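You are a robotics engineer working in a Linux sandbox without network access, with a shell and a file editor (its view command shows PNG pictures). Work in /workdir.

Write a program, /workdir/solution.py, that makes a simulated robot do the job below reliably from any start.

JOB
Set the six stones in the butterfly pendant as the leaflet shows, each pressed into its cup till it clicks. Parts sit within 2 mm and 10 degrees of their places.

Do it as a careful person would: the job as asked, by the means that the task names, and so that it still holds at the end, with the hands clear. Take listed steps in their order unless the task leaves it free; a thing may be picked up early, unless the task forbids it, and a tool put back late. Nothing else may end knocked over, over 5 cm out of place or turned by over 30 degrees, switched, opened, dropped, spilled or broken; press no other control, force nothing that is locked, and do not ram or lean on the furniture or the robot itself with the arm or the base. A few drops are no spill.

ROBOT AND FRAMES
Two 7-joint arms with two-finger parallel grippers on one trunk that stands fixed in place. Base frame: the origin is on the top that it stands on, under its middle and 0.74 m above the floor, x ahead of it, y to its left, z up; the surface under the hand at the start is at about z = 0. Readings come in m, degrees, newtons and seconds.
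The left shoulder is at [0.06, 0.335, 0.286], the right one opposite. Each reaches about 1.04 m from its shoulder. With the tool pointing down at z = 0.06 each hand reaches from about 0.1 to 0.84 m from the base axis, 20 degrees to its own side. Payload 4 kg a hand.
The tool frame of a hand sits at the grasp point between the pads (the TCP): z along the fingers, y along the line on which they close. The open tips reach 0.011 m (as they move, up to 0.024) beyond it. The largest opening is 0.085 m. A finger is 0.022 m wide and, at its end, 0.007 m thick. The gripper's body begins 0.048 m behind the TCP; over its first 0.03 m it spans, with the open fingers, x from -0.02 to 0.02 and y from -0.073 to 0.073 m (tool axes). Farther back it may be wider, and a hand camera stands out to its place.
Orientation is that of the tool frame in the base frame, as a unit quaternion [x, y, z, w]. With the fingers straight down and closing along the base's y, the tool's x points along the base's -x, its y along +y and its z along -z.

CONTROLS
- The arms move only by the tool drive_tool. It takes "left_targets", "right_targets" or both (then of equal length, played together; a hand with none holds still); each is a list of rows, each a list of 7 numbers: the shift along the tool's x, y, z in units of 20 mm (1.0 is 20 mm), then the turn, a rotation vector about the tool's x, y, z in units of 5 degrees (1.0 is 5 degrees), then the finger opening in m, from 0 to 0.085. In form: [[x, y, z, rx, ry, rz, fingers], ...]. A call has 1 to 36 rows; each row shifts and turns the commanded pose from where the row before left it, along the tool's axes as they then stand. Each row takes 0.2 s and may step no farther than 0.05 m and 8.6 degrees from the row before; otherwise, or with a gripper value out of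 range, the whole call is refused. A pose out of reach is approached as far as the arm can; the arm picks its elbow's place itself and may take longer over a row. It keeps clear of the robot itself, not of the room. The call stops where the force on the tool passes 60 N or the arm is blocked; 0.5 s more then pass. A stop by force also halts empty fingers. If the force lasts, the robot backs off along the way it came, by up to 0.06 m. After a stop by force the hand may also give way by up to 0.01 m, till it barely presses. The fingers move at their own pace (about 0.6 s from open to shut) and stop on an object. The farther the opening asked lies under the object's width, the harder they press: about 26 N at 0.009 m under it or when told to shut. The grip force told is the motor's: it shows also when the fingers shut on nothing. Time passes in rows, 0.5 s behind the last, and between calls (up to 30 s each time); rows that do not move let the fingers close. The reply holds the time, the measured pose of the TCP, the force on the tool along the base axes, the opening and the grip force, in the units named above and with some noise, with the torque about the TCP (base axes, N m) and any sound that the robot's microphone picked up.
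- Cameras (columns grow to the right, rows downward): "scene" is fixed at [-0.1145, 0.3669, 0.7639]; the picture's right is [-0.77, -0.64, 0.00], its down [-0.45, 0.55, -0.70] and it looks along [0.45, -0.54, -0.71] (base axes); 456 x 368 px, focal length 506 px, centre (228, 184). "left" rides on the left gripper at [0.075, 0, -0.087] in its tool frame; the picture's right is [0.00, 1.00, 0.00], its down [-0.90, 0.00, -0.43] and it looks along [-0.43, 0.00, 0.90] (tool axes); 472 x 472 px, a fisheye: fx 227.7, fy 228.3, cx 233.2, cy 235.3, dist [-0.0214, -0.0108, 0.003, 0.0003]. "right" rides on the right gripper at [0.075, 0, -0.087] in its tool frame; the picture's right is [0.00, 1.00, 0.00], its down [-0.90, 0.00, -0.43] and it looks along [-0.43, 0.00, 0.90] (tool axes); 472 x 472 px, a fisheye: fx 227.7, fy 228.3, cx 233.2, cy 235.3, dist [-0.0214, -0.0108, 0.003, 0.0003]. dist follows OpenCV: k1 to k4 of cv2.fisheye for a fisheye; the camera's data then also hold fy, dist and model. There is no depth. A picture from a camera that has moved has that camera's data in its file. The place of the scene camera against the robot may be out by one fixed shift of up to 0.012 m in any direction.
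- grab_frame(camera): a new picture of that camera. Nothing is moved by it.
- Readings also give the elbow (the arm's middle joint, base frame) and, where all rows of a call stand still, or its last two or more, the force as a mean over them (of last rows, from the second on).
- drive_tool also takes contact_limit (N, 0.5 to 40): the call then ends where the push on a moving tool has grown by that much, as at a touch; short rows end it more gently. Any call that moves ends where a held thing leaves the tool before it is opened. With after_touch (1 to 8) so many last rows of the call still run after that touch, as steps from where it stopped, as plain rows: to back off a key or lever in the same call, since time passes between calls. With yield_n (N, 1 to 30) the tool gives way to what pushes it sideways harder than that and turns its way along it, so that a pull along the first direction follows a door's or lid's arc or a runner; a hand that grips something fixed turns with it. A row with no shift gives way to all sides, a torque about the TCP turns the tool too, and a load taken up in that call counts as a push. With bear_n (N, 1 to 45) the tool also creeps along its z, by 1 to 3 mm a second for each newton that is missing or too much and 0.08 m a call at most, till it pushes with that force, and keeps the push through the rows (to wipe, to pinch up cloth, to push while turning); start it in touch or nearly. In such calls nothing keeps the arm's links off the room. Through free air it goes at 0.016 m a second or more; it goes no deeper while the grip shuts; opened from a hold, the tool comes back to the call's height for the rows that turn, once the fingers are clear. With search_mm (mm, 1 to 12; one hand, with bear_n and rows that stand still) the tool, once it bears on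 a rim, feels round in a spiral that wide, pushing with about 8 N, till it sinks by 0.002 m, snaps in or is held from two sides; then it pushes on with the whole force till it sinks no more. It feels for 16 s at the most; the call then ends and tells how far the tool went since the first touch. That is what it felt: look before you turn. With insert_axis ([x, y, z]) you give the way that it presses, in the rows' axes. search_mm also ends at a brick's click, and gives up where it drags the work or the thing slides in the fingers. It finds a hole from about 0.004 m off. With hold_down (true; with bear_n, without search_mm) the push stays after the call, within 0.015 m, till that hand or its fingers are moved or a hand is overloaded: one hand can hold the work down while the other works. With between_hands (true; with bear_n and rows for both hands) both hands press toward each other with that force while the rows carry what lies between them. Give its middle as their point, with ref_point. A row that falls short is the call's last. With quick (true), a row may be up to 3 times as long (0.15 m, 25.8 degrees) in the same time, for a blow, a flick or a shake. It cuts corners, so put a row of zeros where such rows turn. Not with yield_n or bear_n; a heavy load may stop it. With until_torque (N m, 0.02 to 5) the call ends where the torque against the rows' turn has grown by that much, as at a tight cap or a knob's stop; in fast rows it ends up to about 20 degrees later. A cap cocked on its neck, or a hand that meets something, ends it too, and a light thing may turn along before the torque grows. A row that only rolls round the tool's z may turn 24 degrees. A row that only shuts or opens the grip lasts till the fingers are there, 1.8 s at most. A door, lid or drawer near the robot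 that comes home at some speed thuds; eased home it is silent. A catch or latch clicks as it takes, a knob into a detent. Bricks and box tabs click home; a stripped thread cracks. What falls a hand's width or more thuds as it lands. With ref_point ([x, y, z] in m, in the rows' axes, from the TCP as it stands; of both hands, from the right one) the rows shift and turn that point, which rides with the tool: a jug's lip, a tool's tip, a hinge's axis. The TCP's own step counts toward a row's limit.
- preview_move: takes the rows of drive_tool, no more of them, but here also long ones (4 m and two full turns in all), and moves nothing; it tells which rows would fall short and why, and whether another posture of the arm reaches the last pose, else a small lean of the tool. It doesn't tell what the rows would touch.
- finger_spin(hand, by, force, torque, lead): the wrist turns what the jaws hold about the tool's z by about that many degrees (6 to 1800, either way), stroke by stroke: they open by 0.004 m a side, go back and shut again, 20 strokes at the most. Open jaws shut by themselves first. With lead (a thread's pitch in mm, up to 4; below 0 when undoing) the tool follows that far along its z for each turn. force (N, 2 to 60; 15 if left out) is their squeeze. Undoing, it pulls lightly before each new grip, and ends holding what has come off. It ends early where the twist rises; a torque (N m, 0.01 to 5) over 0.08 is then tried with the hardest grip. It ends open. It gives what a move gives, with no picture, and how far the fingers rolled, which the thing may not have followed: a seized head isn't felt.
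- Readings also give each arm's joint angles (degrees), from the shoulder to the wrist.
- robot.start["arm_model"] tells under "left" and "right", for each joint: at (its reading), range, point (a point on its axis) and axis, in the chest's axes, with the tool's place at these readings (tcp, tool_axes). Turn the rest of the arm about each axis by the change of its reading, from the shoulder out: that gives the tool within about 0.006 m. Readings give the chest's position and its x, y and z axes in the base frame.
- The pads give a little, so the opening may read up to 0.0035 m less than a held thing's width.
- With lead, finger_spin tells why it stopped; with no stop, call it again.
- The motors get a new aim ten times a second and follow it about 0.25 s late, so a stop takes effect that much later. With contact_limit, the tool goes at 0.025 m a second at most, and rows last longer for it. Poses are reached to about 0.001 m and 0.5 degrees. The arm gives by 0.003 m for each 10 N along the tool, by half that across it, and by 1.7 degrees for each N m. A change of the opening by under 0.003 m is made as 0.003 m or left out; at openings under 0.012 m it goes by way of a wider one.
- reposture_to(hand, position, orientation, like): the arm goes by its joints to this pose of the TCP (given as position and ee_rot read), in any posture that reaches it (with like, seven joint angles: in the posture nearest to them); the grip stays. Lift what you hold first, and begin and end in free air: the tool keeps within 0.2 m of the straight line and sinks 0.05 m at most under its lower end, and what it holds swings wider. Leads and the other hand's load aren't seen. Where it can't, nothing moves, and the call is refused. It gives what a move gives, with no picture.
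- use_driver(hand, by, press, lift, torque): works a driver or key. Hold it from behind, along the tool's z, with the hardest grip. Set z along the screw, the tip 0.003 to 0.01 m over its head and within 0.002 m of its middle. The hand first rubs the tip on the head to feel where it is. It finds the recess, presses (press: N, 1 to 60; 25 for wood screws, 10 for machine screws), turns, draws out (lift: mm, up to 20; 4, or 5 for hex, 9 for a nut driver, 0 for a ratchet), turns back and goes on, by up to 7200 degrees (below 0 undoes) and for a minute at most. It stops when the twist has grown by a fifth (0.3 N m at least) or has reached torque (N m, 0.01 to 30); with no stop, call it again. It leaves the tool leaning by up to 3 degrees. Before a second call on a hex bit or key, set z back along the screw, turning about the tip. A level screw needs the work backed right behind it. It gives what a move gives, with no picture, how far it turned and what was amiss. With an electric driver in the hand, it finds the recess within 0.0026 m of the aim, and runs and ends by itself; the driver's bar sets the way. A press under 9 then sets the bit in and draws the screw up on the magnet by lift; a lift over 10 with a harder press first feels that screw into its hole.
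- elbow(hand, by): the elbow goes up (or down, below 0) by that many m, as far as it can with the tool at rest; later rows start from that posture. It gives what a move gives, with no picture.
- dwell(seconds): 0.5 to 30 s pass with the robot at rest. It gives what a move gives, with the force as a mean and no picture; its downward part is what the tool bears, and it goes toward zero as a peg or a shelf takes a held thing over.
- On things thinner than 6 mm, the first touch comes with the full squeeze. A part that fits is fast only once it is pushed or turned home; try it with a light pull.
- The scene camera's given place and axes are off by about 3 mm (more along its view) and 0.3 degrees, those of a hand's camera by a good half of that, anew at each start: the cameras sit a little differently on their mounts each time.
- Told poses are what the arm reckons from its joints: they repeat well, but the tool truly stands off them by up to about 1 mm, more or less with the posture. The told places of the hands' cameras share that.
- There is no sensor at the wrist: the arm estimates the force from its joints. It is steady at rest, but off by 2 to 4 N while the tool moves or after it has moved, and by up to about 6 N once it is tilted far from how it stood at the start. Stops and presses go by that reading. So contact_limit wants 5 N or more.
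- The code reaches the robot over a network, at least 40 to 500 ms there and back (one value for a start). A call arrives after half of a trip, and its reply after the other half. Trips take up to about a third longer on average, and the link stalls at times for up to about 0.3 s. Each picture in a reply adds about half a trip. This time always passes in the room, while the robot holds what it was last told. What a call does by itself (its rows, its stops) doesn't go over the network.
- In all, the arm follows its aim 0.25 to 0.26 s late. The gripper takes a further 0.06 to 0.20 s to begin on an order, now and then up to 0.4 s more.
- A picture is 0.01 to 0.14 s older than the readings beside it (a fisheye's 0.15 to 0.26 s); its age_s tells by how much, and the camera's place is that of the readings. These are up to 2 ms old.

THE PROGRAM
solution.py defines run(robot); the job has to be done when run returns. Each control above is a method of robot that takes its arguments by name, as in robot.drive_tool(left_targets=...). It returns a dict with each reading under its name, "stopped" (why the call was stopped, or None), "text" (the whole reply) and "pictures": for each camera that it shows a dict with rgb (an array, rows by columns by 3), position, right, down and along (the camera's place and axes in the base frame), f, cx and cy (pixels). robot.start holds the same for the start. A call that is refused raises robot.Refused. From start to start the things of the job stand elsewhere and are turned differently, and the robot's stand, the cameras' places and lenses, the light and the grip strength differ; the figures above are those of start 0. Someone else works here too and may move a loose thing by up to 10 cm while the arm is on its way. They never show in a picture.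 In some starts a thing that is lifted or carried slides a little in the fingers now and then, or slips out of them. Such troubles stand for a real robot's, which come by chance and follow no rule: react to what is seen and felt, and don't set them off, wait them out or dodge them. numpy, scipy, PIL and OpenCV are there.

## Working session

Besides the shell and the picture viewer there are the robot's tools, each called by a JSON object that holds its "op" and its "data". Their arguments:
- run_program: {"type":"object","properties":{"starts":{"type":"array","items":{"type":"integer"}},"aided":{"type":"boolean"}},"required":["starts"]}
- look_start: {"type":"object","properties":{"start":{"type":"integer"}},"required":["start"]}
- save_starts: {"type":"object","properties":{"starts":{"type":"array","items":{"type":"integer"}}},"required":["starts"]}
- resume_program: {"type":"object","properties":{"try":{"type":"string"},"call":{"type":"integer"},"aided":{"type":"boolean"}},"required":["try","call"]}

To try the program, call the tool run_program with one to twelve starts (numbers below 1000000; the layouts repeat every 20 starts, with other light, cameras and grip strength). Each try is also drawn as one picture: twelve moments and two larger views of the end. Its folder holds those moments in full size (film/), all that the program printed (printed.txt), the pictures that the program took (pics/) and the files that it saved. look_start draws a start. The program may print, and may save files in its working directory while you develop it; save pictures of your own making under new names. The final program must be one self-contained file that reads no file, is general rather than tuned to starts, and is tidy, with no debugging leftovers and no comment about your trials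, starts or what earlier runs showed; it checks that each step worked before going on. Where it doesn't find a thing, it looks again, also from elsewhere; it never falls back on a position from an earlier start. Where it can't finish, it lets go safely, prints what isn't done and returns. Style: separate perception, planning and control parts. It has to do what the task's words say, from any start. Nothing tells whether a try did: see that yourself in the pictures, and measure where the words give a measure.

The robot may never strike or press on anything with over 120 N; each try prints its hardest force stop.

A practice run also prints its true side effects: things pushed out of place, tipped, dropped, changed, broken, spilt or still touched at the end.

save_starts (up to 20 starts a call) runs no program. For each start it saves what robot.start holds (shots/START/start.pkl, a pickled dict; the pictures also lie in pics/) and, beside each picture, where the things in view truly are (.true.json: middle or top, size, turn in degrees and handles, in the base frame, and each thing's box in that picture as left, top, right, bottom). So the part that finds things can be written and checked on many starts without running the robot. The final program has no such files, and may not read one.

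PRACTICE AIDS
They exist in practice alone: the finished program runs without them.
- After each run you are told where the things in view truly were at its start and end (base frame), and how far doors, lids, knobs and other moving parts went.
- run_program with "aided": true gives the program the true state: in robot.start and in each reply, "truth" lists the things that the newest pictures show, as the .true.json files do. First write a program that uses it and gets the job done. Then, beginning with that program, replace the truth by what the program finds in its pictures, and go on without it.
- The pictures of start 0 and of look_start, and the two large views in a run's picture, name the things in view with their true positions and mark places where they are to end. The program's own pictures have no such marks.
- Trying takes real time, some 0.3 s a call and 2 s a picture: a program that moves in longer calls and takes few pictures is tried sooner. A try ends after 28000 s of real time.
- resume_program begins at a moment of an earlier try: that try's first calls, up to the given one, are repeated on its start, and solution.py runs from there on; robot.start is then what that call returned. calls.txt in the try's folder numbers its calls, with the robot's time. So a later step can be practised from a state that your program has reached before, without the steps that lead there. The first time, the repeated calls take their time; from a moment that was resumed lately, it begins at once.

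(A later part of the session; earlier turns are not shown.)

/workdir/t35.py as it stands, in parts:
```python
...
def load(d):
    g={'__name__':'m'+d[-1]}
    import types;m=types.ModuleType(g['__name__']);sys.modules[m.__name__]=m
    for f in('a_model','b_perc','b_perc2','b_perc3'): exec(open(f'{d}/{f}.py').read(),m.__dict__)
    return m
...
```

```bash
cd /workdir && cat src/a_model.py; cat src/x6.py; cat src/dev.py
```

```text
"""Set the six stones in the butterfly pendant, in the leaflet's order, each pressed till it clicks.

Parts: models (what the things and the hand look like), perception (pictures to poses),
planning (poses to moves), control (moves on the robot) and the job that joins them.
Lengths are in metres and angles in degrees, in the base frame unless said otherwise.
"""
from collections import Counter
from contextlib import suppress
from dataclasses import dataclass, field, replace
from functools import lru_cache
from itertools import chain, product
from operator import attrgetter, itemgetter

import cv2
import numpy as np
from scipy import ndimage, optimize
from scipy.spatial.transform import Rotation

# ======================================================================================
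# Models
# ======================================================================================

UP = np.array([0.0, 0.0, 1.0])

BOARD_HALF, BOARD_TOP = np.array([0.100, 0.220]), 0.011
FELT_HALF = np.array([0.094, 0.214])
BLOCK_HALF, BLOCK_TOP = np.array([0.0467, 0.0577]), 0.027
BEVEL = 0.0008                       # the outlines of felt and block lie this far under their tops
BLOCK_AHEAD = 0.005                  # of the board's middle, towards the butterfly's head
RIM_TOP = 0.033                      # of the cups
CUP_FLOOR = 0.0303
CLICK_TRAVEL = 0.001                 # a stone rests this much over the floor till it clicks
LEAFLET_WIDTH, LEAFLET_DEPTH, LEAFLET_HEIGHT, LEAFLET_RUN = 0.42, 0.20, 0.265, 0.125

STONE_HEIGHT, FOOT_HEIGHT, WALL_HEIGHT = 0.011, 0.0045, 0.0085
RADII = {"purple": (0.014, 0.006), "pearl": (0.006, 0.006), "pink": (0.009, 0.009), "teal": (0.012, 0.012)}
# The leaflet's steps in their order: the stone and its cup (towards the head, to the left).
CUPS = [("purple", (-0.0099, 0.0)), ("pearl", (0.0158, 0.0)),
        ("pink", (-0.0218, 0.0215)), ("pink", (-0.0218, -0.0215)),
        ("teal", (0.0091, 0.0269)), ("teal", (0.0091, -0.0269))]

# The workplace, from the block: odds and ends stand behind the leaflet's foot, a rack hangs over
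# the bench, and a wall may be at either end.
CLUTTER_BEHIND, CLUTTER_TOP = 0.21, 0.10
RACK_BEHIND, RACK_UNDERSIDE = 0.085, 0.635
WALL_ASIDE = 0.63
# The robot's trunk and arm posts: x, y, radius and height.
POSTS = ((0, 0, 0.025, 1.0), (0, 0, 0.055, 0.13), (0.05, 0, 0.035, 0.13),
         (0.06, 0.33, 0.055, 0.35), (0.06, -0.33, 0.055, 0.35))

SIDE, OTHER = {"left": 1, "right": -1}, {"left": "right", "right": "left"}
UPPER_ARM, FOREARM, WRIST_TO_TCP = 0.4208, 0.3144, 0.3095
CAMERA_MOUNT = np.array([0.075, 0.0, -0.087])
WIDE_OPEN = 0.085
PAD_HALF_WIDTH = 0.011
GRIP_SPARE, RELEASE_SPARE = 0.006, 0.004     # by which the fingers open wider than a stone


def unit(v):
    return v / np.maximum(np.linalg.norm(v, axis=-1, keepdims=True), 1e-12)


def wrapped(angle, period=360.0):
    return (angle + period / 2) % period - period / 2


def heading(v):
    return np.degrees(np.arctan2(v[..., 1], v[..., 0]))


def about_z(yaw):
    return Rotation.from_euler("z", yaw, degrees=True).as_matrix()


def tool_axes(yaw, pitch):
    """Axes (as columns) of a tool that points down and closes along a level line.

    At yaw 0 the camera is on the robot's side; a positive pitch lifts the camera."""
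    yaw, pitch = np.broadcast_arrays(np.radians(yaw), np.radians(pitch))
    cy, sy, cp, sp = np.cos(yaw), np.sin(yaw), np.cos(pitch), np.sin(pitch)
    return np.stack([np.stack([-cy * cp, -sy, -cy * sp], -1),
                     np.stack([-sy * cp, cy, -sy * sp], -1),
                     np.stack([sp, 0 * sp, -cp], -1)], -2)


def pose_axes(pose):
    """Tool poses are arrays [x, y, z, yaw, pitch], single or stacked."""
    return tool_axes(pose[..., 3], pose[..., 4])


def shifted(pose, shift):
    return pose + np.append(shift, [0.0, 0.0])


def tip_reach(opening):
    """How far the finger tips stand beyond the TCP; they swing back as they open."""
    link = 0.05715
    return 0.024 - link + np.sqrt(link ** 2 - (opening / 2 - 0.005) ** 2)


@dataclass
class Place:
    """A level frame on the bench."""
    origin: np.ndarray
    yaw: float

    def to_base(self, local):
        return np.asarray(local) @ about_z(self.yaw).T + self.origin

    def to_local(self, points):
        return (np.asarray(points) - self.origin) @ about_z(self.yaw)


@dataclass
class Stone:
    """Its axes (columns): the long axis, the short axis, and the way from foot to dome."""
    kind: str
    centre: np.ndarray
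    axes: np.ndarray = field(default_factory=lambda: np.eye(3))

    @property
    def tilt(self):
        return np.degrees(np.arccos(np.clip(self.axes[2, 2], -1, 1)))

    @property
    def radii(self):
        return np.array(RADII[self.kind])

    @property
    def oval(self):
        return self.radii[0] != self.radii[1]

    @property
    def base(self):
        return self.centre[2] - resting_height(self.kind, self.axes)

    def seen_from(self, tcp, tool):
        return Stone(self.kind, (self.centre - tcp) @ tool, tool.T @ self.axes)

    def carried_to(self, tcp, tool):
        return Stone(self.kind, tcp + tool @ self.centre, tool @ self.axes)

    def distance(self, points):
        local = (points - self.centre) @ self.axes
        scaled = np.linalg.norm(local[..., :2] / self.radii, axis=-1)
        slope = np.linalg.norm(local[..., :2] / self.radii ** 2, axis=-1) + 1e-9
        return corner_distance(np.stack([(scaled - 1) * (scaled + 1e-6) / slope,
                                         np.abs(local[..., 2]) - STONE_HEIGHT / 2], -1))


def stone_extent(kind, way):
    """How far a stone reaches from its middle along directions given in its own axes."""
    across, along = np.linalg.norm(way[..., :2] * RADII[kind], axis=-1), way[..., 2]
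    dome = (WALL_HEIGHT - STONE_HEIGHT / 2) * along + np.hypot(across, (STONE_HEIGHT - WALL_HEIGHT) * along)
    return np.where(along > 0, dome, across - STONE_HEIGHT / 2 * along)


def resting_height(kind, axes):
    """How high a stone's middle lies over a level surface that it touches."""
    return stone_extent(kind, -axes[..., 2, :])


@lru_cache
def stone_facets(kind, spacing):
    """A stone's surface in small facets: their middles, their normals times their areas, and
    which of them belong to the coloured top and not to the silver foot."""
    long, short = RADII[kind]
    arc = np.linspace(0, np.pi / 2, int(long / spacing) + 3)[1:]
    profile = np.array(
        [(share, 0) for share in np.linspace(0, 1, int(long / spacing) + 2)]
        + [(1, z) for z in np.linspace(0, FOOT_HEIGHT, int(FOOT_HEIGHT / spacing) + 2)[1:]]
        + [(1, z) for z in np.linspace(FOOT_HEIGHT, WALL_HEIGHT, int(FOOT_HEIGHT / spacing) + 2)[1:]]
        + list(zip(np.cos(arc), WALL_HEIGHT + (STONE_HEIGHT - WALL_HEIGHT) * np.sin(arc))))
    angle = np.linspace(0, 2 * np.pi, int(2 * (long + short) / spacing))
    mesh = np.stack(np.broadcast_arrays(profile[:, :1] * long * np.cos(angle), profile[:, :1] * short * np.sin(angle),
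                                        profile[:, 1:] - STONE_HEIGHT / 2), -1)
    middles = ((mesh[1:, 1:] + mesh[1:, :-1] + mesh[:-1, 1:] + mesh[:-1, :-1]) / 4).reshape(-1, 3)
    areas = np.cross(mesh[1:, 1:] - mesh[:-1, :-1], mesh[1:, :-1] - mesh[:-1, 1:]).reshape(-1, 3) / 2
    return middles, areas, middles[:, 2] > FOOT_HEIGHT - STONE_HEIGHT / 2


def corner_distance(beyond):
    """Signed distance to a box, from how far a point lies beyond each pair of its faces."""
    return np.linalg.norm(np.maximum(beyond, 0), axis=-1) + np.minimum(beyond.max(-1), 0)


@dataclass
class Bench:
    """What is known of the things on the bench."""
    block: Place
    leaflet: Place                   # middle of its front foot, x pointing behind it
    play: Place = field(default_factory=lambda: Place(np.zeros(3), 0.0))    # of the pendant on the block
    loose: list = field(default_factory=list)
    filled: list = field(default_factory=list)                              # numbers of cups
    idle: str = None                                                        # the hand that is parked

    @property
    def board(self):
        return Place(self.block.to_base([-BLOCK_AHEAD, 0, 0]), self.block.yaw)

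    @property
    def pendant(self):
        return Place(self.block.to_base(self.play.origin), self.block.yaw + self.play.yaw)

    def stone_in_cup(self, cup):
        kind, place = CUPS[cup]
        return Stone(kind, self.pendant.to_base([*place, CUP_FLOOR + STONE_HEIGHT / 2]), about_z(self.pendant.yaw))

    def seated(self):
        return [self.stone_in_cup(cup) for cup in self.filled]

    def stones(self, but=None):
        return [stone for stone in self.loose if stone is not but] + self.seated()

    def without(self, stone):
        return replace(self, loose=[other for other in self.loose if other is not stone])

    def due_cups(self):
        """The open cups of the leaflet's first step that isn't done."""
        cups = [cup for cup in range(len(CUPS)) if cup not in self.filled]
        return [cup for cup in cups if CUPS[cup][0] == CUPS[cups[0]][0]]

    def cup_holding(self, stone):
        """The cup, of those that are due, in which a stone stands; or None."""
        for cup in self.due_cups():
            seat = self.stone_in_cup(cup)
            lined_up = stone.tilt < 10 and (not stone.oval or abs(stone.axes[:, 0] @ seat.axes[:, 0]) > 0.99)
            if lined_up and np.linalg.norm((stone.centre - seat.centre) * [1, 1, 0.5]) < 0.0025:
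                return cup
        return None

    def parking(self, hand):
        return np.array([*self.block.origin + [0.04, 0.44 * SIDE[hand], 0.24], 60.0 * SIDE[hand], 0])

    def on_block(self, points, margin=0.0):
        return (np.abs(self.block.to_local(points)[..., :2]) < BLOCK_HALF + margin).all(-1)

    def cup_distance(self, points):
        """Level distance to the nearest cup's opening."""
        level = points * [1, 1, 0] + UP * (CUP_FLOOR + STONE_HEIGHT / 2)
        return np.min([self.stone_in_cup(cup).distance(level) for cup in range(len(CUPS))], axis=0)

    def slabs(self, pendant=True):
        """The board, the block and a box round the pendant: their places, half sizes and tops."""
        return ((self.board, BOARD_HALF, BOARD_TOP), (self.block, BLOCK_HALF, BLOCK_TOP),
                (self.block, BLOCK_HALF - 0.011, RIM_TOP))[:3 if pendant else 2]

    def floor(self, points):
        """Height of the level surface under these points."""
        height = np.zeros(np.shape(points)[:-1])
        for place, half, top in self.slabs():
            height = np.where((np.abs(place.to_local(points)[..., :2]) < half).all(-1), top, height)
        return height

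    def ground_distance(self, points, pendant=True):
        distance = points[..., 2]
        for place, half, top in self.slabs(pendant):
            local = place.to_local(points)
            beyond = np.concatenate([np.abs(local[..., :2]) - half, local[..., 2:] - top], -1)
            distance = np.minimum(distance, corner_distance(beyond))
        return distance

    def leaflet_distance(self, points):
        x, y, z = np.moveaxis(self.leaflet.to_local(points), -1, 0)
        face = (z * LEAFLET_RUN - x * LEAFLET_HEIGHT) / np.hypot(LEAFLET_RUN, LEAFLET_HEIGHT)
        profile = np.maximum(np.maximum(face, x - LEAFLET_DEPTH), z - LEAFLET_HEIGHT)
        return corner_distance(np.stack([profile, np.abs(y) - LEAFLET_WIDTH / 2 - 0.01], -1))

    def rack_distance(self, points):
        return corner_distance([self.block.origin[0] + RACK_BEHIND, RACK_UNDERSIDE] - points[..., ::2])

    def wall_distance(self, points):
        return WALL_ASIDE - np.abs(points[..., 1] - self.block.origin[1])

    def tall_distance(self, points):
        """Distance to the leaflet, to the things around the working space and to the robot's own parts."""
        x, _, z = np.moveaxis(points - self.block.origin, -1, 0)
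        distance = np.minimum(self.leaflet_distance(points), self.wall_distance(points) - 0.05)
        distance = np.minimum(distance, corner_distance(np.stack([CLUTTER_BEHIND - x, z - CLUTTER_TOP], -1)))
        for px, py, radius, top in POSTS:
            beyond = np.stack([np.hypot(points[..., 0] - px, points[..., 1] - py) - radius, z - top], -1)
            distance = np.minimum(distance, corner_distance(beyond))
        if self.idle:
            x, y, z = np.moveaxis(points - self.parking(self.idle)[:3], -1, 0)
            distance = np.minimum(distance, corner_distance(np.stack([np.hypot(x, y) - 0.11, -0.02 - z], -1)))
        return distance

    def distance(self, points, but=None):
        """Distance to everything but one stone; tall things count as a little nearer."""
        distance = np.minimum(self.ground_distance(points), self.tall_distance(points) - 0.004)
        for stone in self.stones(but):
            near = np.abs(points - stone.centre).max(-1) < 0.07
            distance[near] = np.minimum(distance[near], stone.distance(points[near]))
        return distance


@dataclass
class Arm:
    """What the planner knows of an arm: the pose that it is in, and poses that have gone wrong."""
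    name: str
    aim: np.ndarray
    shunned: list = field(default_factory=list)


@lru_cache
def hand_spheres(opening):
    """The hand as spheres in the tool frame: their centres and radii."""
    tip, inner = tip_reach(opening), opening / 2
    rows = []
    for side in (-1, 1):
        for x in np.linspace(-PAD_HALF_WIDTH, PAD_HALF_WIDTH, 7):
            rows += [(x, side * y, tip, 0) for y in (inner, inner + 0.007)]
            rows.append((x, side * (inner + 0.014), tip - 0.007, 0))
        for x, back in product((-PAD_HALF_WIDTH, PAD_HALF_WIDTH), (0.004, 0.008, 0.014, 0.022, 0.032)):
            rows += [(x, side * y, tip - back, 0) for y in (inner, inner + 0.007)]
        rows += [(0, side * (inner + 0.012), tip - 0.042, 0.019), (0, side * 0.035, -0.042, 0.021),
                 (0, side * 0.055, -0.055, 0.021), (0, side * 0.025, -0.068, 0.022),
                 (0, side * 0.045, -0.075, 0.022), (0.062, side * 0.03, -0.155, 0.03)]
    rows += [(0, 0, -0.105, 0.034), (0, 0, -0.13, 0.04), (0.08, 0, -0.099, 0.028), (0.05, 0, -0.1, 0.02)]
    rows += [(0, 0, z, 0.05) for z in (-0.17, -0.22, -0.27, -0.31)]
    rows = np.array(rows)
    return rows[:, :3], rows[:, 3]

def run(robot):
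    j = Job(robot); JOB.append(j)
    def J(): return [np.round(j.hand.reading[h + '_joint angles']).astype(int).tolist() for h in SIDE]
    try:
        j.find_board(); j.park(j.hands['left']); j.survey(); log('R', J(), show=True)
        j.change_hands(); j.survey(); log('L', J(), show=True)
    except Setback as e: log('SETBACK', e, J(), show=True)
    log(f'gap {GAP[0]:.3f}@{GAP[1]:.0f}', show=True)


import pickle, time
VERBOSE = False
SAVE = True
TRUTH = {}
def r1(v, k=1000): return np.round(np.asarray(v, float) * k, 1).tolist()
LOG = open('log.txt', 'w')
def log(*a, show=False):
    print(*a, file=LOG, flush=True)
    if show or VERBOSE: print(*a)
def wrap(cls, name):
    def deco(f):
        old = getattr(cls, name)
        setattr(cls, name, lambda self, *a, **k: f(old, self, *a, **k))
    return deco
N = [0, 'x', 0.0]
@wrap(Hand, 'call')
def _(old, h, control, **k):
    r = old(h, control, **k)
    N[2] = r.get('t', N[2])
    ex = [l for l in r['text'].split('\n') if not l.startswith(('t:', 'left_', 'right_', 'chest')) and 'joints allow' not in l and l != 'taken']
    if control == 'grab_frame':
        N[0] += 1
        if SAVE and k['camera'] != 'scene':
            d = dict(r); d['last'] = {a: b for a, b in h.reading.items() if a != 'pictures'}; d['mount'] = h.mount
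            b = JOB[0].bench
            if b: d['bench'] = dict(block=(b.block.origin, b.block.yaw), leaflet=(b.leaflet.origin, b.leaflet.yaw), play=(b.play.origin, b.play.yaw), filled=list(b.filled), idle=b.idle, loose=[(s.kind, s.centre, s.axes) for s in b.loose])
            pickle.dump(d, open(f'snap_{N[0]:03d}_{N[1]}_{h.name}.pkl', 'wb'))
        TRUTH['last'] = r.get('truth') or []
        log(f'  snap {N[0]} {N[1]}')
    elif control == 'preview_move':
        if 'short' in r['text']: log('  preview:', r['text'][:300])
    elif control != 'dwell' or ex:
        log(f"  t{r['t']:.0f} {control[:5]} {h.name[0]} p{r1(h.position)} w{h.read('width')*1000:.1f} g{h.read('finger_force'):.0f} F{h.read('force')} j{np.round(h.read('joint angles')).astype(int).tolist()} e{np.round(h.read('elbow'),2).tolist()}", *ex)
        b = JOB[0].bench
        if b:
            e = np.array(h.read('elbow')); g = min(b.rack_distance(e), b.wall_distance(e)); dv = np.linalg.norm(e - elbow_of(b, h.name, wrist_of(np.array([*h.position, *(k['_p'][3:] if '_p' in k else h.aim[3:])]))))
            if g < GAP[0]: GAP[:] = g, r['t']
        if any('leant' in l or 'hit' in l or 'touch' in l and 'contact' not in l for l in ex): log('TOUCHED', r['t'], ex[0][:80], show=True)
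    return r
JOB = []; GAP = [1, 0]
@wrap(Job, 'run')
def _(old, j):
    JOB.append(j); t0 = time.process_time(); old(j); log(f'end t={N[2]:.0f} cpu={time.process_time()-t0:.0f} elbow gap {GAP[0]:.3f}@{GAP[1]:.0f}', show=True)
for _n in ('survey', 'inspect_pendant', 'search', 'examine', 'approach', 'take', 'put_down', 'set_stone', 'press_home', 'change_hands', 'drag', 'sound_cup'):
    def _f(old, j, *a, _n=_n, **k):
        N[1] = _n.split('_')[0] + (a[0].kind if _n in ('examine', 'take') else '')
        log(f'== {_n} t={N[2]:.0f}', show=_n in ('search', 'drag', 'sound_cup'))
        if _n == 'take':
            s, g = a[:2]
            log(f'take {s.kind} {j.hand.name[0]} at {r1(s.centre)} tilt {s.tilt:.0f} yaw/pitch {r1(g.pose[3:],1)} put {g.put_pitch} along {g.held.centre[0]*1e3:.1f} skew {g.skew:.0f} cost {g.cost:.1f}', show=g.put_pitch is not None)
        try: return old(j, *a, **k)
        except Setback as e: log('SETBACK', _n, e); raise
    wrap(Job, _n)(_f)
@wrap(Job, 'note_stones')
def _(old, j, views, middle, reach):
    FITS.clear(); R = old(j, views, middle, reach)
    log('spotted', [(s.kind, r1(s.centre), round(s.tilt)) for s in R], FITS)
    T = [t for t in TRUTH['last'] if 'stone' in t['name']]
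    if T: log('truth', [(t['name'][:4], t['centre'], t['tilt']) for t in T])
    return R
FITS = []; _fs = fit_stone
def fit_stone(views, bench, kind, near):
    v, s = _fs(views, bench, kind, near); FITS.append((kind[:3], r1(near[:2]), round(float(v / face_area(kind)), 2))); return v, s
_refine = refine_stone
def refine_stone(views, bench, stone, steps, spacing, halvings):
    v, s = _refine(views, bench, stone, steps, spacing, halvings)
    if steps[0] == 0.0003 and halvings == 3 and N[1].startswith('take'):
        v1, s1 = _refine(views[-1:], bench, stone, steps, spacing, halvings)
        log('hover refit', stone.kind, 'all', round(v), r1((s.centre - stone.centre) @ views[-1].tool), 'single', round(v1), r1((s1.centre - stone.centre) @ views[-1].tool))
    return v, s
_fp = fit_pendant
def fit_pendant(*a):
    p, m = _fp(*a); log('pendant', r1(p.origin), round(p.yaw, 1), 'match', round(m, 2), 'block', r1(a[1].origin), round(a[1].yaw, 2)); return p, m
_fb = fit_block
def fit_block(views, block, mount=None):
    r = _fb(views, block, mount)
    log('block', len(views), r and (r1(r[0].origin - block.origin), round(r[0].yaw - block.yaw, 2))); return r
RES = []
@wrap(Hand, 'enter')
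def _(old, h, pose):
    marks = []; lower = h.lower
    def spy(p):
        r = lower(p); marks.append(r1((h.position - pose[:3]) @ pose_axes(pose) * [1, 1, -1])); return r
    h.lower = spy
    try: ok = old(h, pose)
    finally: del h.lower
    log('enter', h.grasp.held.kind, f'w{h.width*1e3:.1f}', marks[1::2], show=len(marks) > 2); RES.append(f'{h.grasp.held.kind[:3]}{marks[-1][2]}')
    return ok
@wrap(Hand, 'press')
def _(old, h, force):
    F = [0]; play = h.drive
    def spy(*a, **k):
        r = play(*a, **k); F.append(h.read('force')[2]); return r
    h.drive = spy
    try: old(h, force)
    finally: del h.drive
    log('press', F, h.clicked); RES.append(f"{max(F):.0f}N{'' if h.clicked else '!'}")
@wrap(Job, 'finish')
def _(old, j):
    old(j); log(*RES, show=True)
```

```bash
cd /workdir && diff old/src6/c_plan0.py src/c_plan0.py | head -60; diff old/src6/d_ctrl.py src/d_ctrl.py; diff old/src6/e_job.py src/e_job.py; diff old/src6/a_model.py src/a_model.py; cat src/c_plan1.py
```

```text
8a9,10
> JOINT_RANGES = ([-172, -120, -172, 10, -172, -110, -172], [172, 120, 172, 138, 172, 110, 172])
> LINK_RADIUS = 0.055
166a169,219
> 
> 
> def arm_shape(hand, joints):
>     """For stacked joint angles: points along the arm from its shoulder to the TCP, and the tool's axes."""
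>     angles = np.column_stack([joints * ([-SIDE[hand], 1] + [SIDE[hand], 1] * 2 + [SIDE[hand]]), 0 * joints[:, 0]])
>     turn, points = Rotation.identity(), [np.tile(shoulder(hand), (len(joints), 1))]
>     for link, length in enumerate((UPPER_ARM, FOREARM, WRIST_TO_TCP, 0)):
>         turn = turn * Rotation.from_euler("ZY", angles[:, 2 * link:2 * link + 2], degrees=True)
>         points += [points[-1] + turn.apply(UP * length * share) for share in np.arange(1, 5) / 4 if length]
>     return np.stack(points, 1), turn.as_matrix() @ about_z(180)
> 
> 
> def arm_room(bench, hand, joints, other_arm):
>     """For stacked joint angles: the gaps between the arm and the things around it, and points along the arm.
> 
>     The leaflet isn't measured yet, so it counts as being as wide as the bench."""
>     points, axes = arm_shape(hand, joints)
>     links, camera = points[:, 2:-1], points[:, -1:] + (axes @ CAMERA_MOUNT)[:, None]
>     gripper = np.concatenate([points[:, -2:], camera], 1)
>     apart = np.linalg.norm(points[:, 2::2, None] - other_arm[2::2], axis=-1).min(-1)
>     gaps = [bench.rack_distance(links), bench.wall_distance(links), np.linalg.norm(points[:, 2:, :2], axis=-1) - 0.03,
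>             bench.leaflet_distance(gripper * [1, 0, 1] + bench.leaflet.origin * [0, 1, 0]) + 0.02,
>             gripper[..., 2] - 0.08, np.linalg.norm(gripper[..., :2] - shoulder(hand)[:2], axis=-1) - 0.04, apart - 0.08]
>     return np.column_stack([gap.min(1) for gap in gaps]) - LINK_RADIUS, points
> 
> 
> def plan_opening(bench, hand, joints, other_joints):
>     """An arm may begin in any posture, also with its elbow under the rack. Plan joint angles, in short
>     steps, that bring it to its parking place: three corners are drawn at random, ever nearer the best."""
>     goal, other_arm = arm_joints(bench, hand, bench.parking(hand)), arm_shape(OTHER[hand], other_joints[None])[0][0]
>     blend = np.clip(1 - np.abs(np.linspace(0, 4, 33)[:, None] - np.arange(5)), 0, None)
>     dice, options = np.random.default_rng(0), []
> 
>     def cost(ways):
>         gaps, points = arm_room(bench, hand, (blend @ ways).reshape(-1, 7), other_arm)
>         steps = np.linalg.norm(np.diff(points.reshape(len(ways), len(blend), -1, 3)[:, :, 4::4], axis=1), axis=-1)
>         risk = (np.clip(1 - gaps / 0.06, 0, None) ** 2).sum(1).reshape(len(ways), -1)
>         return ((0.1 + risk[:, 1:] + risk[:, :-1]) * steps.sum(-1) + 3 * (steps ** 2).sum(-1)).sum(1)
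> 
>     for scatter in (10, 30, 50, 50):
>         best = np.linspace(joints, goal, 5)[None]
>         noise = dice.normal(0, scatter, (150, 5, 7)) * np.array([0, 1, 1, 1, 0])[:, None]
>         for _ in range(30):
>             ways = np.concatenate([best, np.clip(best.mean(0) + noise, *JOINT_RANGES)])
>             costs = cost(ways)
>             best = ways[costs.argsort()[:30]]
>             noise = np.tensordot(dice.normal(0, 1.1 / np.sqrt(30), (150, 30)), best - best.mean(0), 1)
>         options.append((costs.min(), best[0]))
>     corners = min(options, key=itemgetter(0))[1]
>     return np.concatenate([np.linspace(start, end, 2 + int(np.abs(end - start).max() // 12))[1:]
>                            for start, end in zip(corners, corners[1:])])
86a87,92
>     def reposture(self, pose, joints, axes):
>         reply = self.call("reposture_to", hand=self.name, position=pose[:3].tolist(), like=joints.tolist(),
>                           orientation=Rotation.from_matrix(axes).as_quat().tolist())
>         self.aim, self.aim_axes = pose, axes
>         self.check_arrival(reply["stopped"])
> 
89,90c95,97
<         x, y, z = self.aim[:3]
<         self.check_arrival(self.drive([min(x, bench.parking(self.name)[0]), y, min(z, 0.25), self.aim[3], 0]))
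---
>         for pose, elbow in zip(*plan_opening(bench, self, np.array(self.read("elbow")))):
>             joints = nearest_twin(arm_joints(bench, self.name, pose, elbow), np.array(self.read("joint angles")))
>             self.reposture(pose, joints, pose_axes(pose))
104,107c111
<             reply = self.call("reposture_to", hand=self.name, position=pose[:3].tolist(), like=joints.tolist(),
<                               orientation=Rotation.from_matrix(axes).as_quat().tolist())
<             self.aim, self.aim_axes = pose, axes
<             self.check_arrival(reply["stopped"])
---
>             self.reposture(pose, joints, axes)


SETTING_DEPTH = 0.0013               # of the finger tips under a stone's middle: they stay just over the cup's rim
FIRM_HOLD, BARE_HOLD = 0.0024, 0.0015        # from a pad's edge to where it touches the stone


@dataclass
class Grasp:
    """A tool pose that takes a stone, and the stone as the hand then holds it (in the tool frame)."""
    pose: np.ndarray
    held: Stone
    width: float
    skew: float                      # of the closing line from the nearest way that holds the stone still
    cost: float
    put_pitch: float = None          # at which to put it on the felt; None: it goes straight into a cup


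def crowding(bench, poses, width, spare, but=None):
    """The cost of a tight place for fingers that go between this width and a spare opening."""
    def tight(gap):
        return np.where(gap > 0.001, (np.clip(0.004 - gap, 0, None) / 0.0015) ** 2, np.inf)

    gap = np.minimum(clearance(bench, poses, width, but), clearance(bench, poses, width + spare, but))
    on_way = [clearance(bench, shifted(poses, UP * lift), width + spare, but) for lift in (0.003, HOVER)]
    return tight(gap) + tight(np.minimum(*on_way))


def pad_contacts(stone, way):
    """Where a pad touches a stone from a direction given in the stone's axes, from its middle."""
    rim = unit(way[:2] * stone.radii) * stone.radii * (abs(way[2]) < 0.95)
    heights = np.linspace(WALL_HEIGHT * (way[2] > 0.2), WALL_HEIGHT * (way[2] > -0.2), 5) - STONE_HEIGHT / 2
    return np.column_stack([np.tile(rim, (5, 1)), heights]) @ stone.axes.T


def list_grasps(bench, arm, stone, pitches, depths, most_skew, least_hold):
    """The grasps that hold a stone well enough and clear all else."""
    pitch, along, depth = np.array(list(product(pitches, np.linspace(-0.0075, 0.0075, 7), depths))).T
    lined_up = heading(stone.axes.T[np.abs(stone.axes[2]) < 0.99])[:, None] + np.arange(0, 360, 90)
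    grasps = []
    for yaw in np.unique(np.append(np.arange(0, 360, 10), lined_up).round(1) % 360):
        way = tool_axes(yaw, 0)[:, 1] @ stone.axes
        aligned = np.abs(way) if stone.oval else [np.hypot(*way[:2]), abs(way[2])]
        skew = np.degrees(np.arccos(min(max(aligned), 1)))
        if skew > most_skew:
            continue
        width = float(stone_extent(stone.kind, way) + stone_extent(stone.kind, -way))
        axes = tool_axes(yaw, pitch)
        middle = np.column_stack([along, 0 * along, tip_reach(width) - depth])
        poses = np.column_stack([stone.centre - np.einsum("nij,nj->ni", axes, middle), 0 * pitch + yaw, pitch])
        contacts = np.array([pad_contacts(stone, side * way) @ axes + middle[:, None] for side in (-1, 1)])
        hold = np.minimum(PAD_HALF_WIDTH - np.abs(contacts[..., 0]), tip_reach(width) - contacts[..., 2]).max(2).min(0)
        cost = (effort(bench, arm, poses) + (np.clip(0.005 - hold, 0, None) / 0.0014) ** 2 + np.abs(along) / 0.006
                + np.abs(pitch) / 50 + min(skew / 4, 5) + 3 * (stone.oval and abs(way[0]) > 0.9))
        keep = (hold > least_hold) & np.isfinite(cost)
        poses, cost = poses[keep], cost[keep] + crowding(bench, poses[keep], width, GRIP_SPARE, stone)
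        grasps += [Grasp(pose, stone.seen_from(pose[:3], pose_axes(pose)), width, skew, value)
                   for pose, value in zip(poses, cost) if np.isfinite(value)]
    return sorted(grasps, key=attrgetter("cost"))


def poses_placing(held, centres, yaws, pitch):
    """The tool poses that bring a held stone's middle to these places."""
    return np.column_stack([centres - tool_axes(yaws, pitch) @ held.centre, yaws, np.full(len(yaws), pitch)])


def poses_setting(bench, held, cup):
    """The tool poses in which a held stone rests in a cup, ready to be pressed."""
    lined_up = bench.pendant.yaw - heading(tool_axes(0, 0) @ held.axes[:, 0])
    yaws = lined_up + np.array([0, 180]) if held.oval else np.arange(0, 360, 5)
    return poses_placing(held, bench.stone_in_cup(cup).centre + UP * CLICK_TRAVEL, yaws, 0)


def rate_settings(bench, arm, grasp):
    """The tool poses in which a held stone rests in a cup that is due, and their costs."""
    poses = np.concatenate([poses_setting(bench, grasp.held, cup) for cup in bench.due_cups()])
    return poses, effort(bench, arm, poses) + crowding(bench, poses, grasp.width, RELEASE_SPARE)


def plan_setting(bench, arm, grasp):
    poses, cost = rate_settings(bench, arm, grasp)
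    return poses[cost.argmin()] if np.isfinite(cost.min()) else None


def fall_height(grasps, pitches):
    """How far the finger tips keep the held stone off a level surface, for each grasp and pitch."""
    up = tool_axes(0, pitches)[:, 2]
    middles, axes = np.array([grasp.held.centre for grasp in grasps]), np.array([grasp.held.axes for grasp in grasps])
    lowest_tip = tip_reach(np.array([[grasp.width] for grasp in grasps])) * up[:, 2] - PAD_HALF_WIDTH * np.abs(up[:, 0])
    return np.clip(middles @ up.T - lowest_tip + 0.0015 - stone_extent(grasps[0].held.kind, -up @ axes), 0, None)


def plan_staging(bench, arm, grasp, pitch):
    """The tool pose that puts a held stone on a free part of the felt at this pitch, or None."""
    held, up = grasp.held, tool_axes(0, pitch)[2]
    height = stone_extent(held.kind, -up @ held.axes) + fall_height([grasp], np.array([pitch]))[0, 0]
    x, y, yaw = np.array(list(product((-0.055, 0, 0.055), (-0.17, -0.135, -0.1, 0.1, 0.135, 0.17),
                                      range(0, 360, 15)))).T
    centres = bench.board.to_base(np.column_stack([x, y, 0 * x + BOARD_TOP + height]))
    poses = poses_placing(held, centres, yaw, pitch)
    room = np.min([np.ones(len(poses))] + [stone.distance(centres) for stone in bench.loose], axis=0)
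    cost = (effort(bench, arm, poses) + np.linalg.norm(poses[:, :2] - arm.aim[:2], axis=1) / 0.2
            + np.clip(0.06 - room, 0, None) / 0.01 + np.abs(x) / 0.1)
    keep = (room > 0.03) & np.isfinite(cost)
    poses, cost = poses[keep], cost[keep]
    keep = clearance(bench, shifted(poses, UP * 0.004), grasp.width + GRIP_SPARE) > 0.005
    return poses[keep][cost[keep].argmin()] if keep.any() else None


def plan_righting(bench, arm, stone, grasps):
    """The best of these grasps for moving a stone to the open felt, with the pitch that leaves it there
    on its foot; failing that on its side if it was upside down, or else as it was."""
    pitches = np.arange(-40, 73, 4)
    up = tool_axes(0, pitches)[:, 2] @ np.array([grasp.held.axes for grasp in grasps])
    tilt = np.degrees(np.arccos(np.clip(up[..., 2], -1, 1)))
    foot = 1 / np.maximum(np.linalg.norm(unit(up[..., :2]) / stone.radii, axis=-1), 1 / stone.radii[0])
    safe_tilt = np.degrees(np.arctan2(foot, STONE_HEIGHT / 2)) - 18
    pick_pitch, skew, cost = np.array([[grasp.pose[4], grasp.skew, grasp.cost] for grasp in grasps]).T[..., None]
    outcome = np.where(np.abs(pitches - pick_pitch) < 1, 25, np.inf)
    outcome = np.where((skew < 12) & (np.abs(tilt - 90) < 8) & (stone.tilt > 110), 8 + np.abs(tilt - 90) / 2, outcome)
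    outcome = np.where((skew < 12) & (tilt < safe_tilt), 3 * (tilt / safe_tilt) ** 2, outcome)
    cost = cost + outcome + (fall_height(grasps, pitches) / 0.002) ** 2 + (pitches / 55) ** 2
    bench = bench.without(stone)
    while np.isfinite(cost.min()):
        row, column = np.unravel_index(cost.argmin(), cost.shape)
        if plan_staging(bench, arm, grasps[row], pitches[column]) is not None:
            return replace(grasps[row], cost=cost[row, column], put_pitch=pitches[column])
        cost[:, column] = np.inf
    return None


def plan_pick(bench, arm, stone):
    """The best grasp for bringing a stone a step nearer to its cup, or None."""
    on_felt = abs(stone.base - BOARD_TOP) < 0.001
    if stone.tilt < 3 and (on_felt or stone.base < 0.001 and stone.kind != "pearl"):
        best_at_offset = {}
        for grasp in list_grasps(bench, arm, stone, [0], [SETTING_DEPTH], 0.5, FIRM_HOLD):
            if grasp.width < 2 * stone.radii[1] + 0.001 and grasp.cost < 9:
                best_at_offset.setdefault(round(grasp.held.centre[0], 4), grasp)
        options = [replace(grasp, cost=grasp.cost + rate_settings(bench.without(stone), arm, grasp)[1].min())
                   for grasp in best_at_offset.values()]
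        if options:
            best = min(options, key=attrgetter("cost"))
            return best if np.isfinite(best.cost) else None
    pitches, depths = np.arange(-40, 41, 8), np.arange(-0.002, 0.0101, 0.0015)
    for most_skew, least_hold in ((12, FIRM_HOLD), (90, FIRM_HOLD), (90, BARE_HOLD)):
        grasps = list_grasps(bench, arm, stone, pitches, depths, most_skew, least_hold)
        best = plan_righting(bench, arm, stone, grasps) if grasps else None
        if best:
            return replace(best, cost=best.cost + 8)
    return None


def tips_on(stone):
    """Where the TCP is when the closed finger tips rest on a stone."""
    return stone.centre + UP * (stone_extent(stone.kind, stone.axes[2]) + tip_reach(0))


def plan_drag(bench, arm, stone):
    """The first and last pose of a level stroke in which the closed finger tips rest on a stone and
    draw it the freest way, or None."""
    yaw, turn = np.array(list(product(range(0, 360, 15), range(0, 360, 90)))).T
    ways = about_z(yaw + turn)[:, :, 0]
    strokes = np.array([np.column_stack([tips_on(stone) + ways * length, yaw, 0 * yaw]) for length in (-0.004, 0.012)])
    ahead = stone.centre + ways * np.linspace(0.004, 0.024, 6)[:, None, None]
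    cost = (sum(effort(bench, arm, poses) + crowding(bench, poses, 0, 0, stone) for poses in strokes) / 2
            + np.clip(stone.radii[1] - bench.distance(ahead, stone), 0, None).mean(0) / 0.0003)
    return strokes[:, cost.argmin()] if np.isfinite(cost.min()) else None
```

```bash
cd /workdir && python3 -c "
import pickle,pprint
s=pickle.load(open('shots/315/start.pkl','rb'))
print([k for k in s])
pprint.pprint(s['arm_model']['left'],width=160)
print(s['left_position'],s['left_elbow'],s['chest position'],s['chest axes'],s['left_joint angles'])
"; cat t37.py
```

```text
['stopped', 'text', 't', 'left_position', 'left_ee_rot', 'left_force', 'left_torque', 'left_width', 'left_finger_force', 'left_joint angles', 'left_elbow', 'right_position', 'right_ee_rot', 'right_force', 'right_torque', 'right_width', 'right_finger_force', 'right_joint angles', 'right_elbow', 'chest position', 'chest axes', 'pictures', 'arm_model']
{'at': [8.86, 53.49, -80.76, 68.98, 52.67, 95.33, 103.55],
 'axis': [[0.0, 0.0, -1.0],
          [0.154, 0.9881, 0.0],
          [0.7942, -0.1238, 0.5949],
          [0.6049, 0.0683, -0.7933],
          [0.2311, -0.9685, 0.0929],
          [0.9727, 0.2319, -0.0027],
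          [-0.0026, -0.0007, -1.0]],
 'point': [[0.06, 0.33, -0.1283],
           [0.0608, 0.3353, 0.0],
           [0.2289, 0.3156, 0.1252],
           [0.3921, 0.2891, 0.2554],
           [0.4364, 0.0868, 0.2798],
           [0.4607, -0.0158, 0.2897],
           [0.4601, -0.016, 0.1222]],
 'range': [[-175.0, 175.0], [-126.0, 126.0], [-175.0, 175.0], [2.0, 145.0], [-175.0, 175.0], [-117.0, 117.0], [-175.0, 175.0]],
 'slides': [False, False, False, False, False, False, False],
 'tcp': [0.4598, -0.0161, -0.0198],
 'tool_axes': [[-1.0, 0.0025, 0.0026], [0.0025, 1.0, -0.0007], [-0.0026, -0.0007, -1.0]]}
[0.4598, -0.0161, 0.2658] [0.3921, 0.289, 0.5411] [0.0001, 0.0, 0.2856] [[1.0, 0.0004, 0.0], [-0.0004, 1.0, 0.0], [0.0, 0.0, 1.0]] [8.9, 53.5, -80.8, 69.0, 52.7, 95.3, 103.6]
from lab import *
import json
def truth(n):
    T={}
    for c in('scene','left','right'):
        J=json.load(open(f'shots/{n}/pics/000_{c}.true.json'));J=J if isinstance(J,list) else J.get('things',J)
        for t in J: T[t['name']]=t
    return T
NS=sorted(int(d) for d in os.listdir('shots') if d.isdigit())
if __name__=='__main__':
  R=[]
  for n in NS:
    s=pickle.load(open(f'shots/{n}/start.pkl','rb'));T=truth(n)
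    b=np.array(T['blue project board']['centre']) if 'blue project board' in T else np.full(3,np.nan)
    for h in SIDE:
        p=np.array(s[h+'_position']);a=Rotation.from_quat(s[h+'_ee_rot']).as_matrix();e=np.array(s[h+'_elbow'])
        R.append([n,SIDE[h],p[0],p[0]-b[0],p[1]*SIDE[h],(p[1]-b[1])*SIDE[h],p[2],heading(a[:,1])-90,np.degrees(np.arccos(-a[2,2])),e[0]-b[0],(e[1]-b[1])*SIDE[h],e[2],*s[h+'_joint angles']])
  R=np.array(R)
  np.set_printoptions(precision=2)
  print('n side x dx y dy z yaw tilt ex ey ez j')
  for q in (0,5,25,50,75,95,100): print(q,np.nanpercentile(R[:,2:],q,axis=0))
  print(R[(R[:,5]>.45)|(R[:,5]<-.1)|(np.abs(R[:,7])>3)|(R[:,6]<.2)|(R[:,2]<.25)][:,[0,1,2,3,4,5,6,7,9,10,11]])
  print(np.isnan(R[:,3]).sum(),len(R))
```

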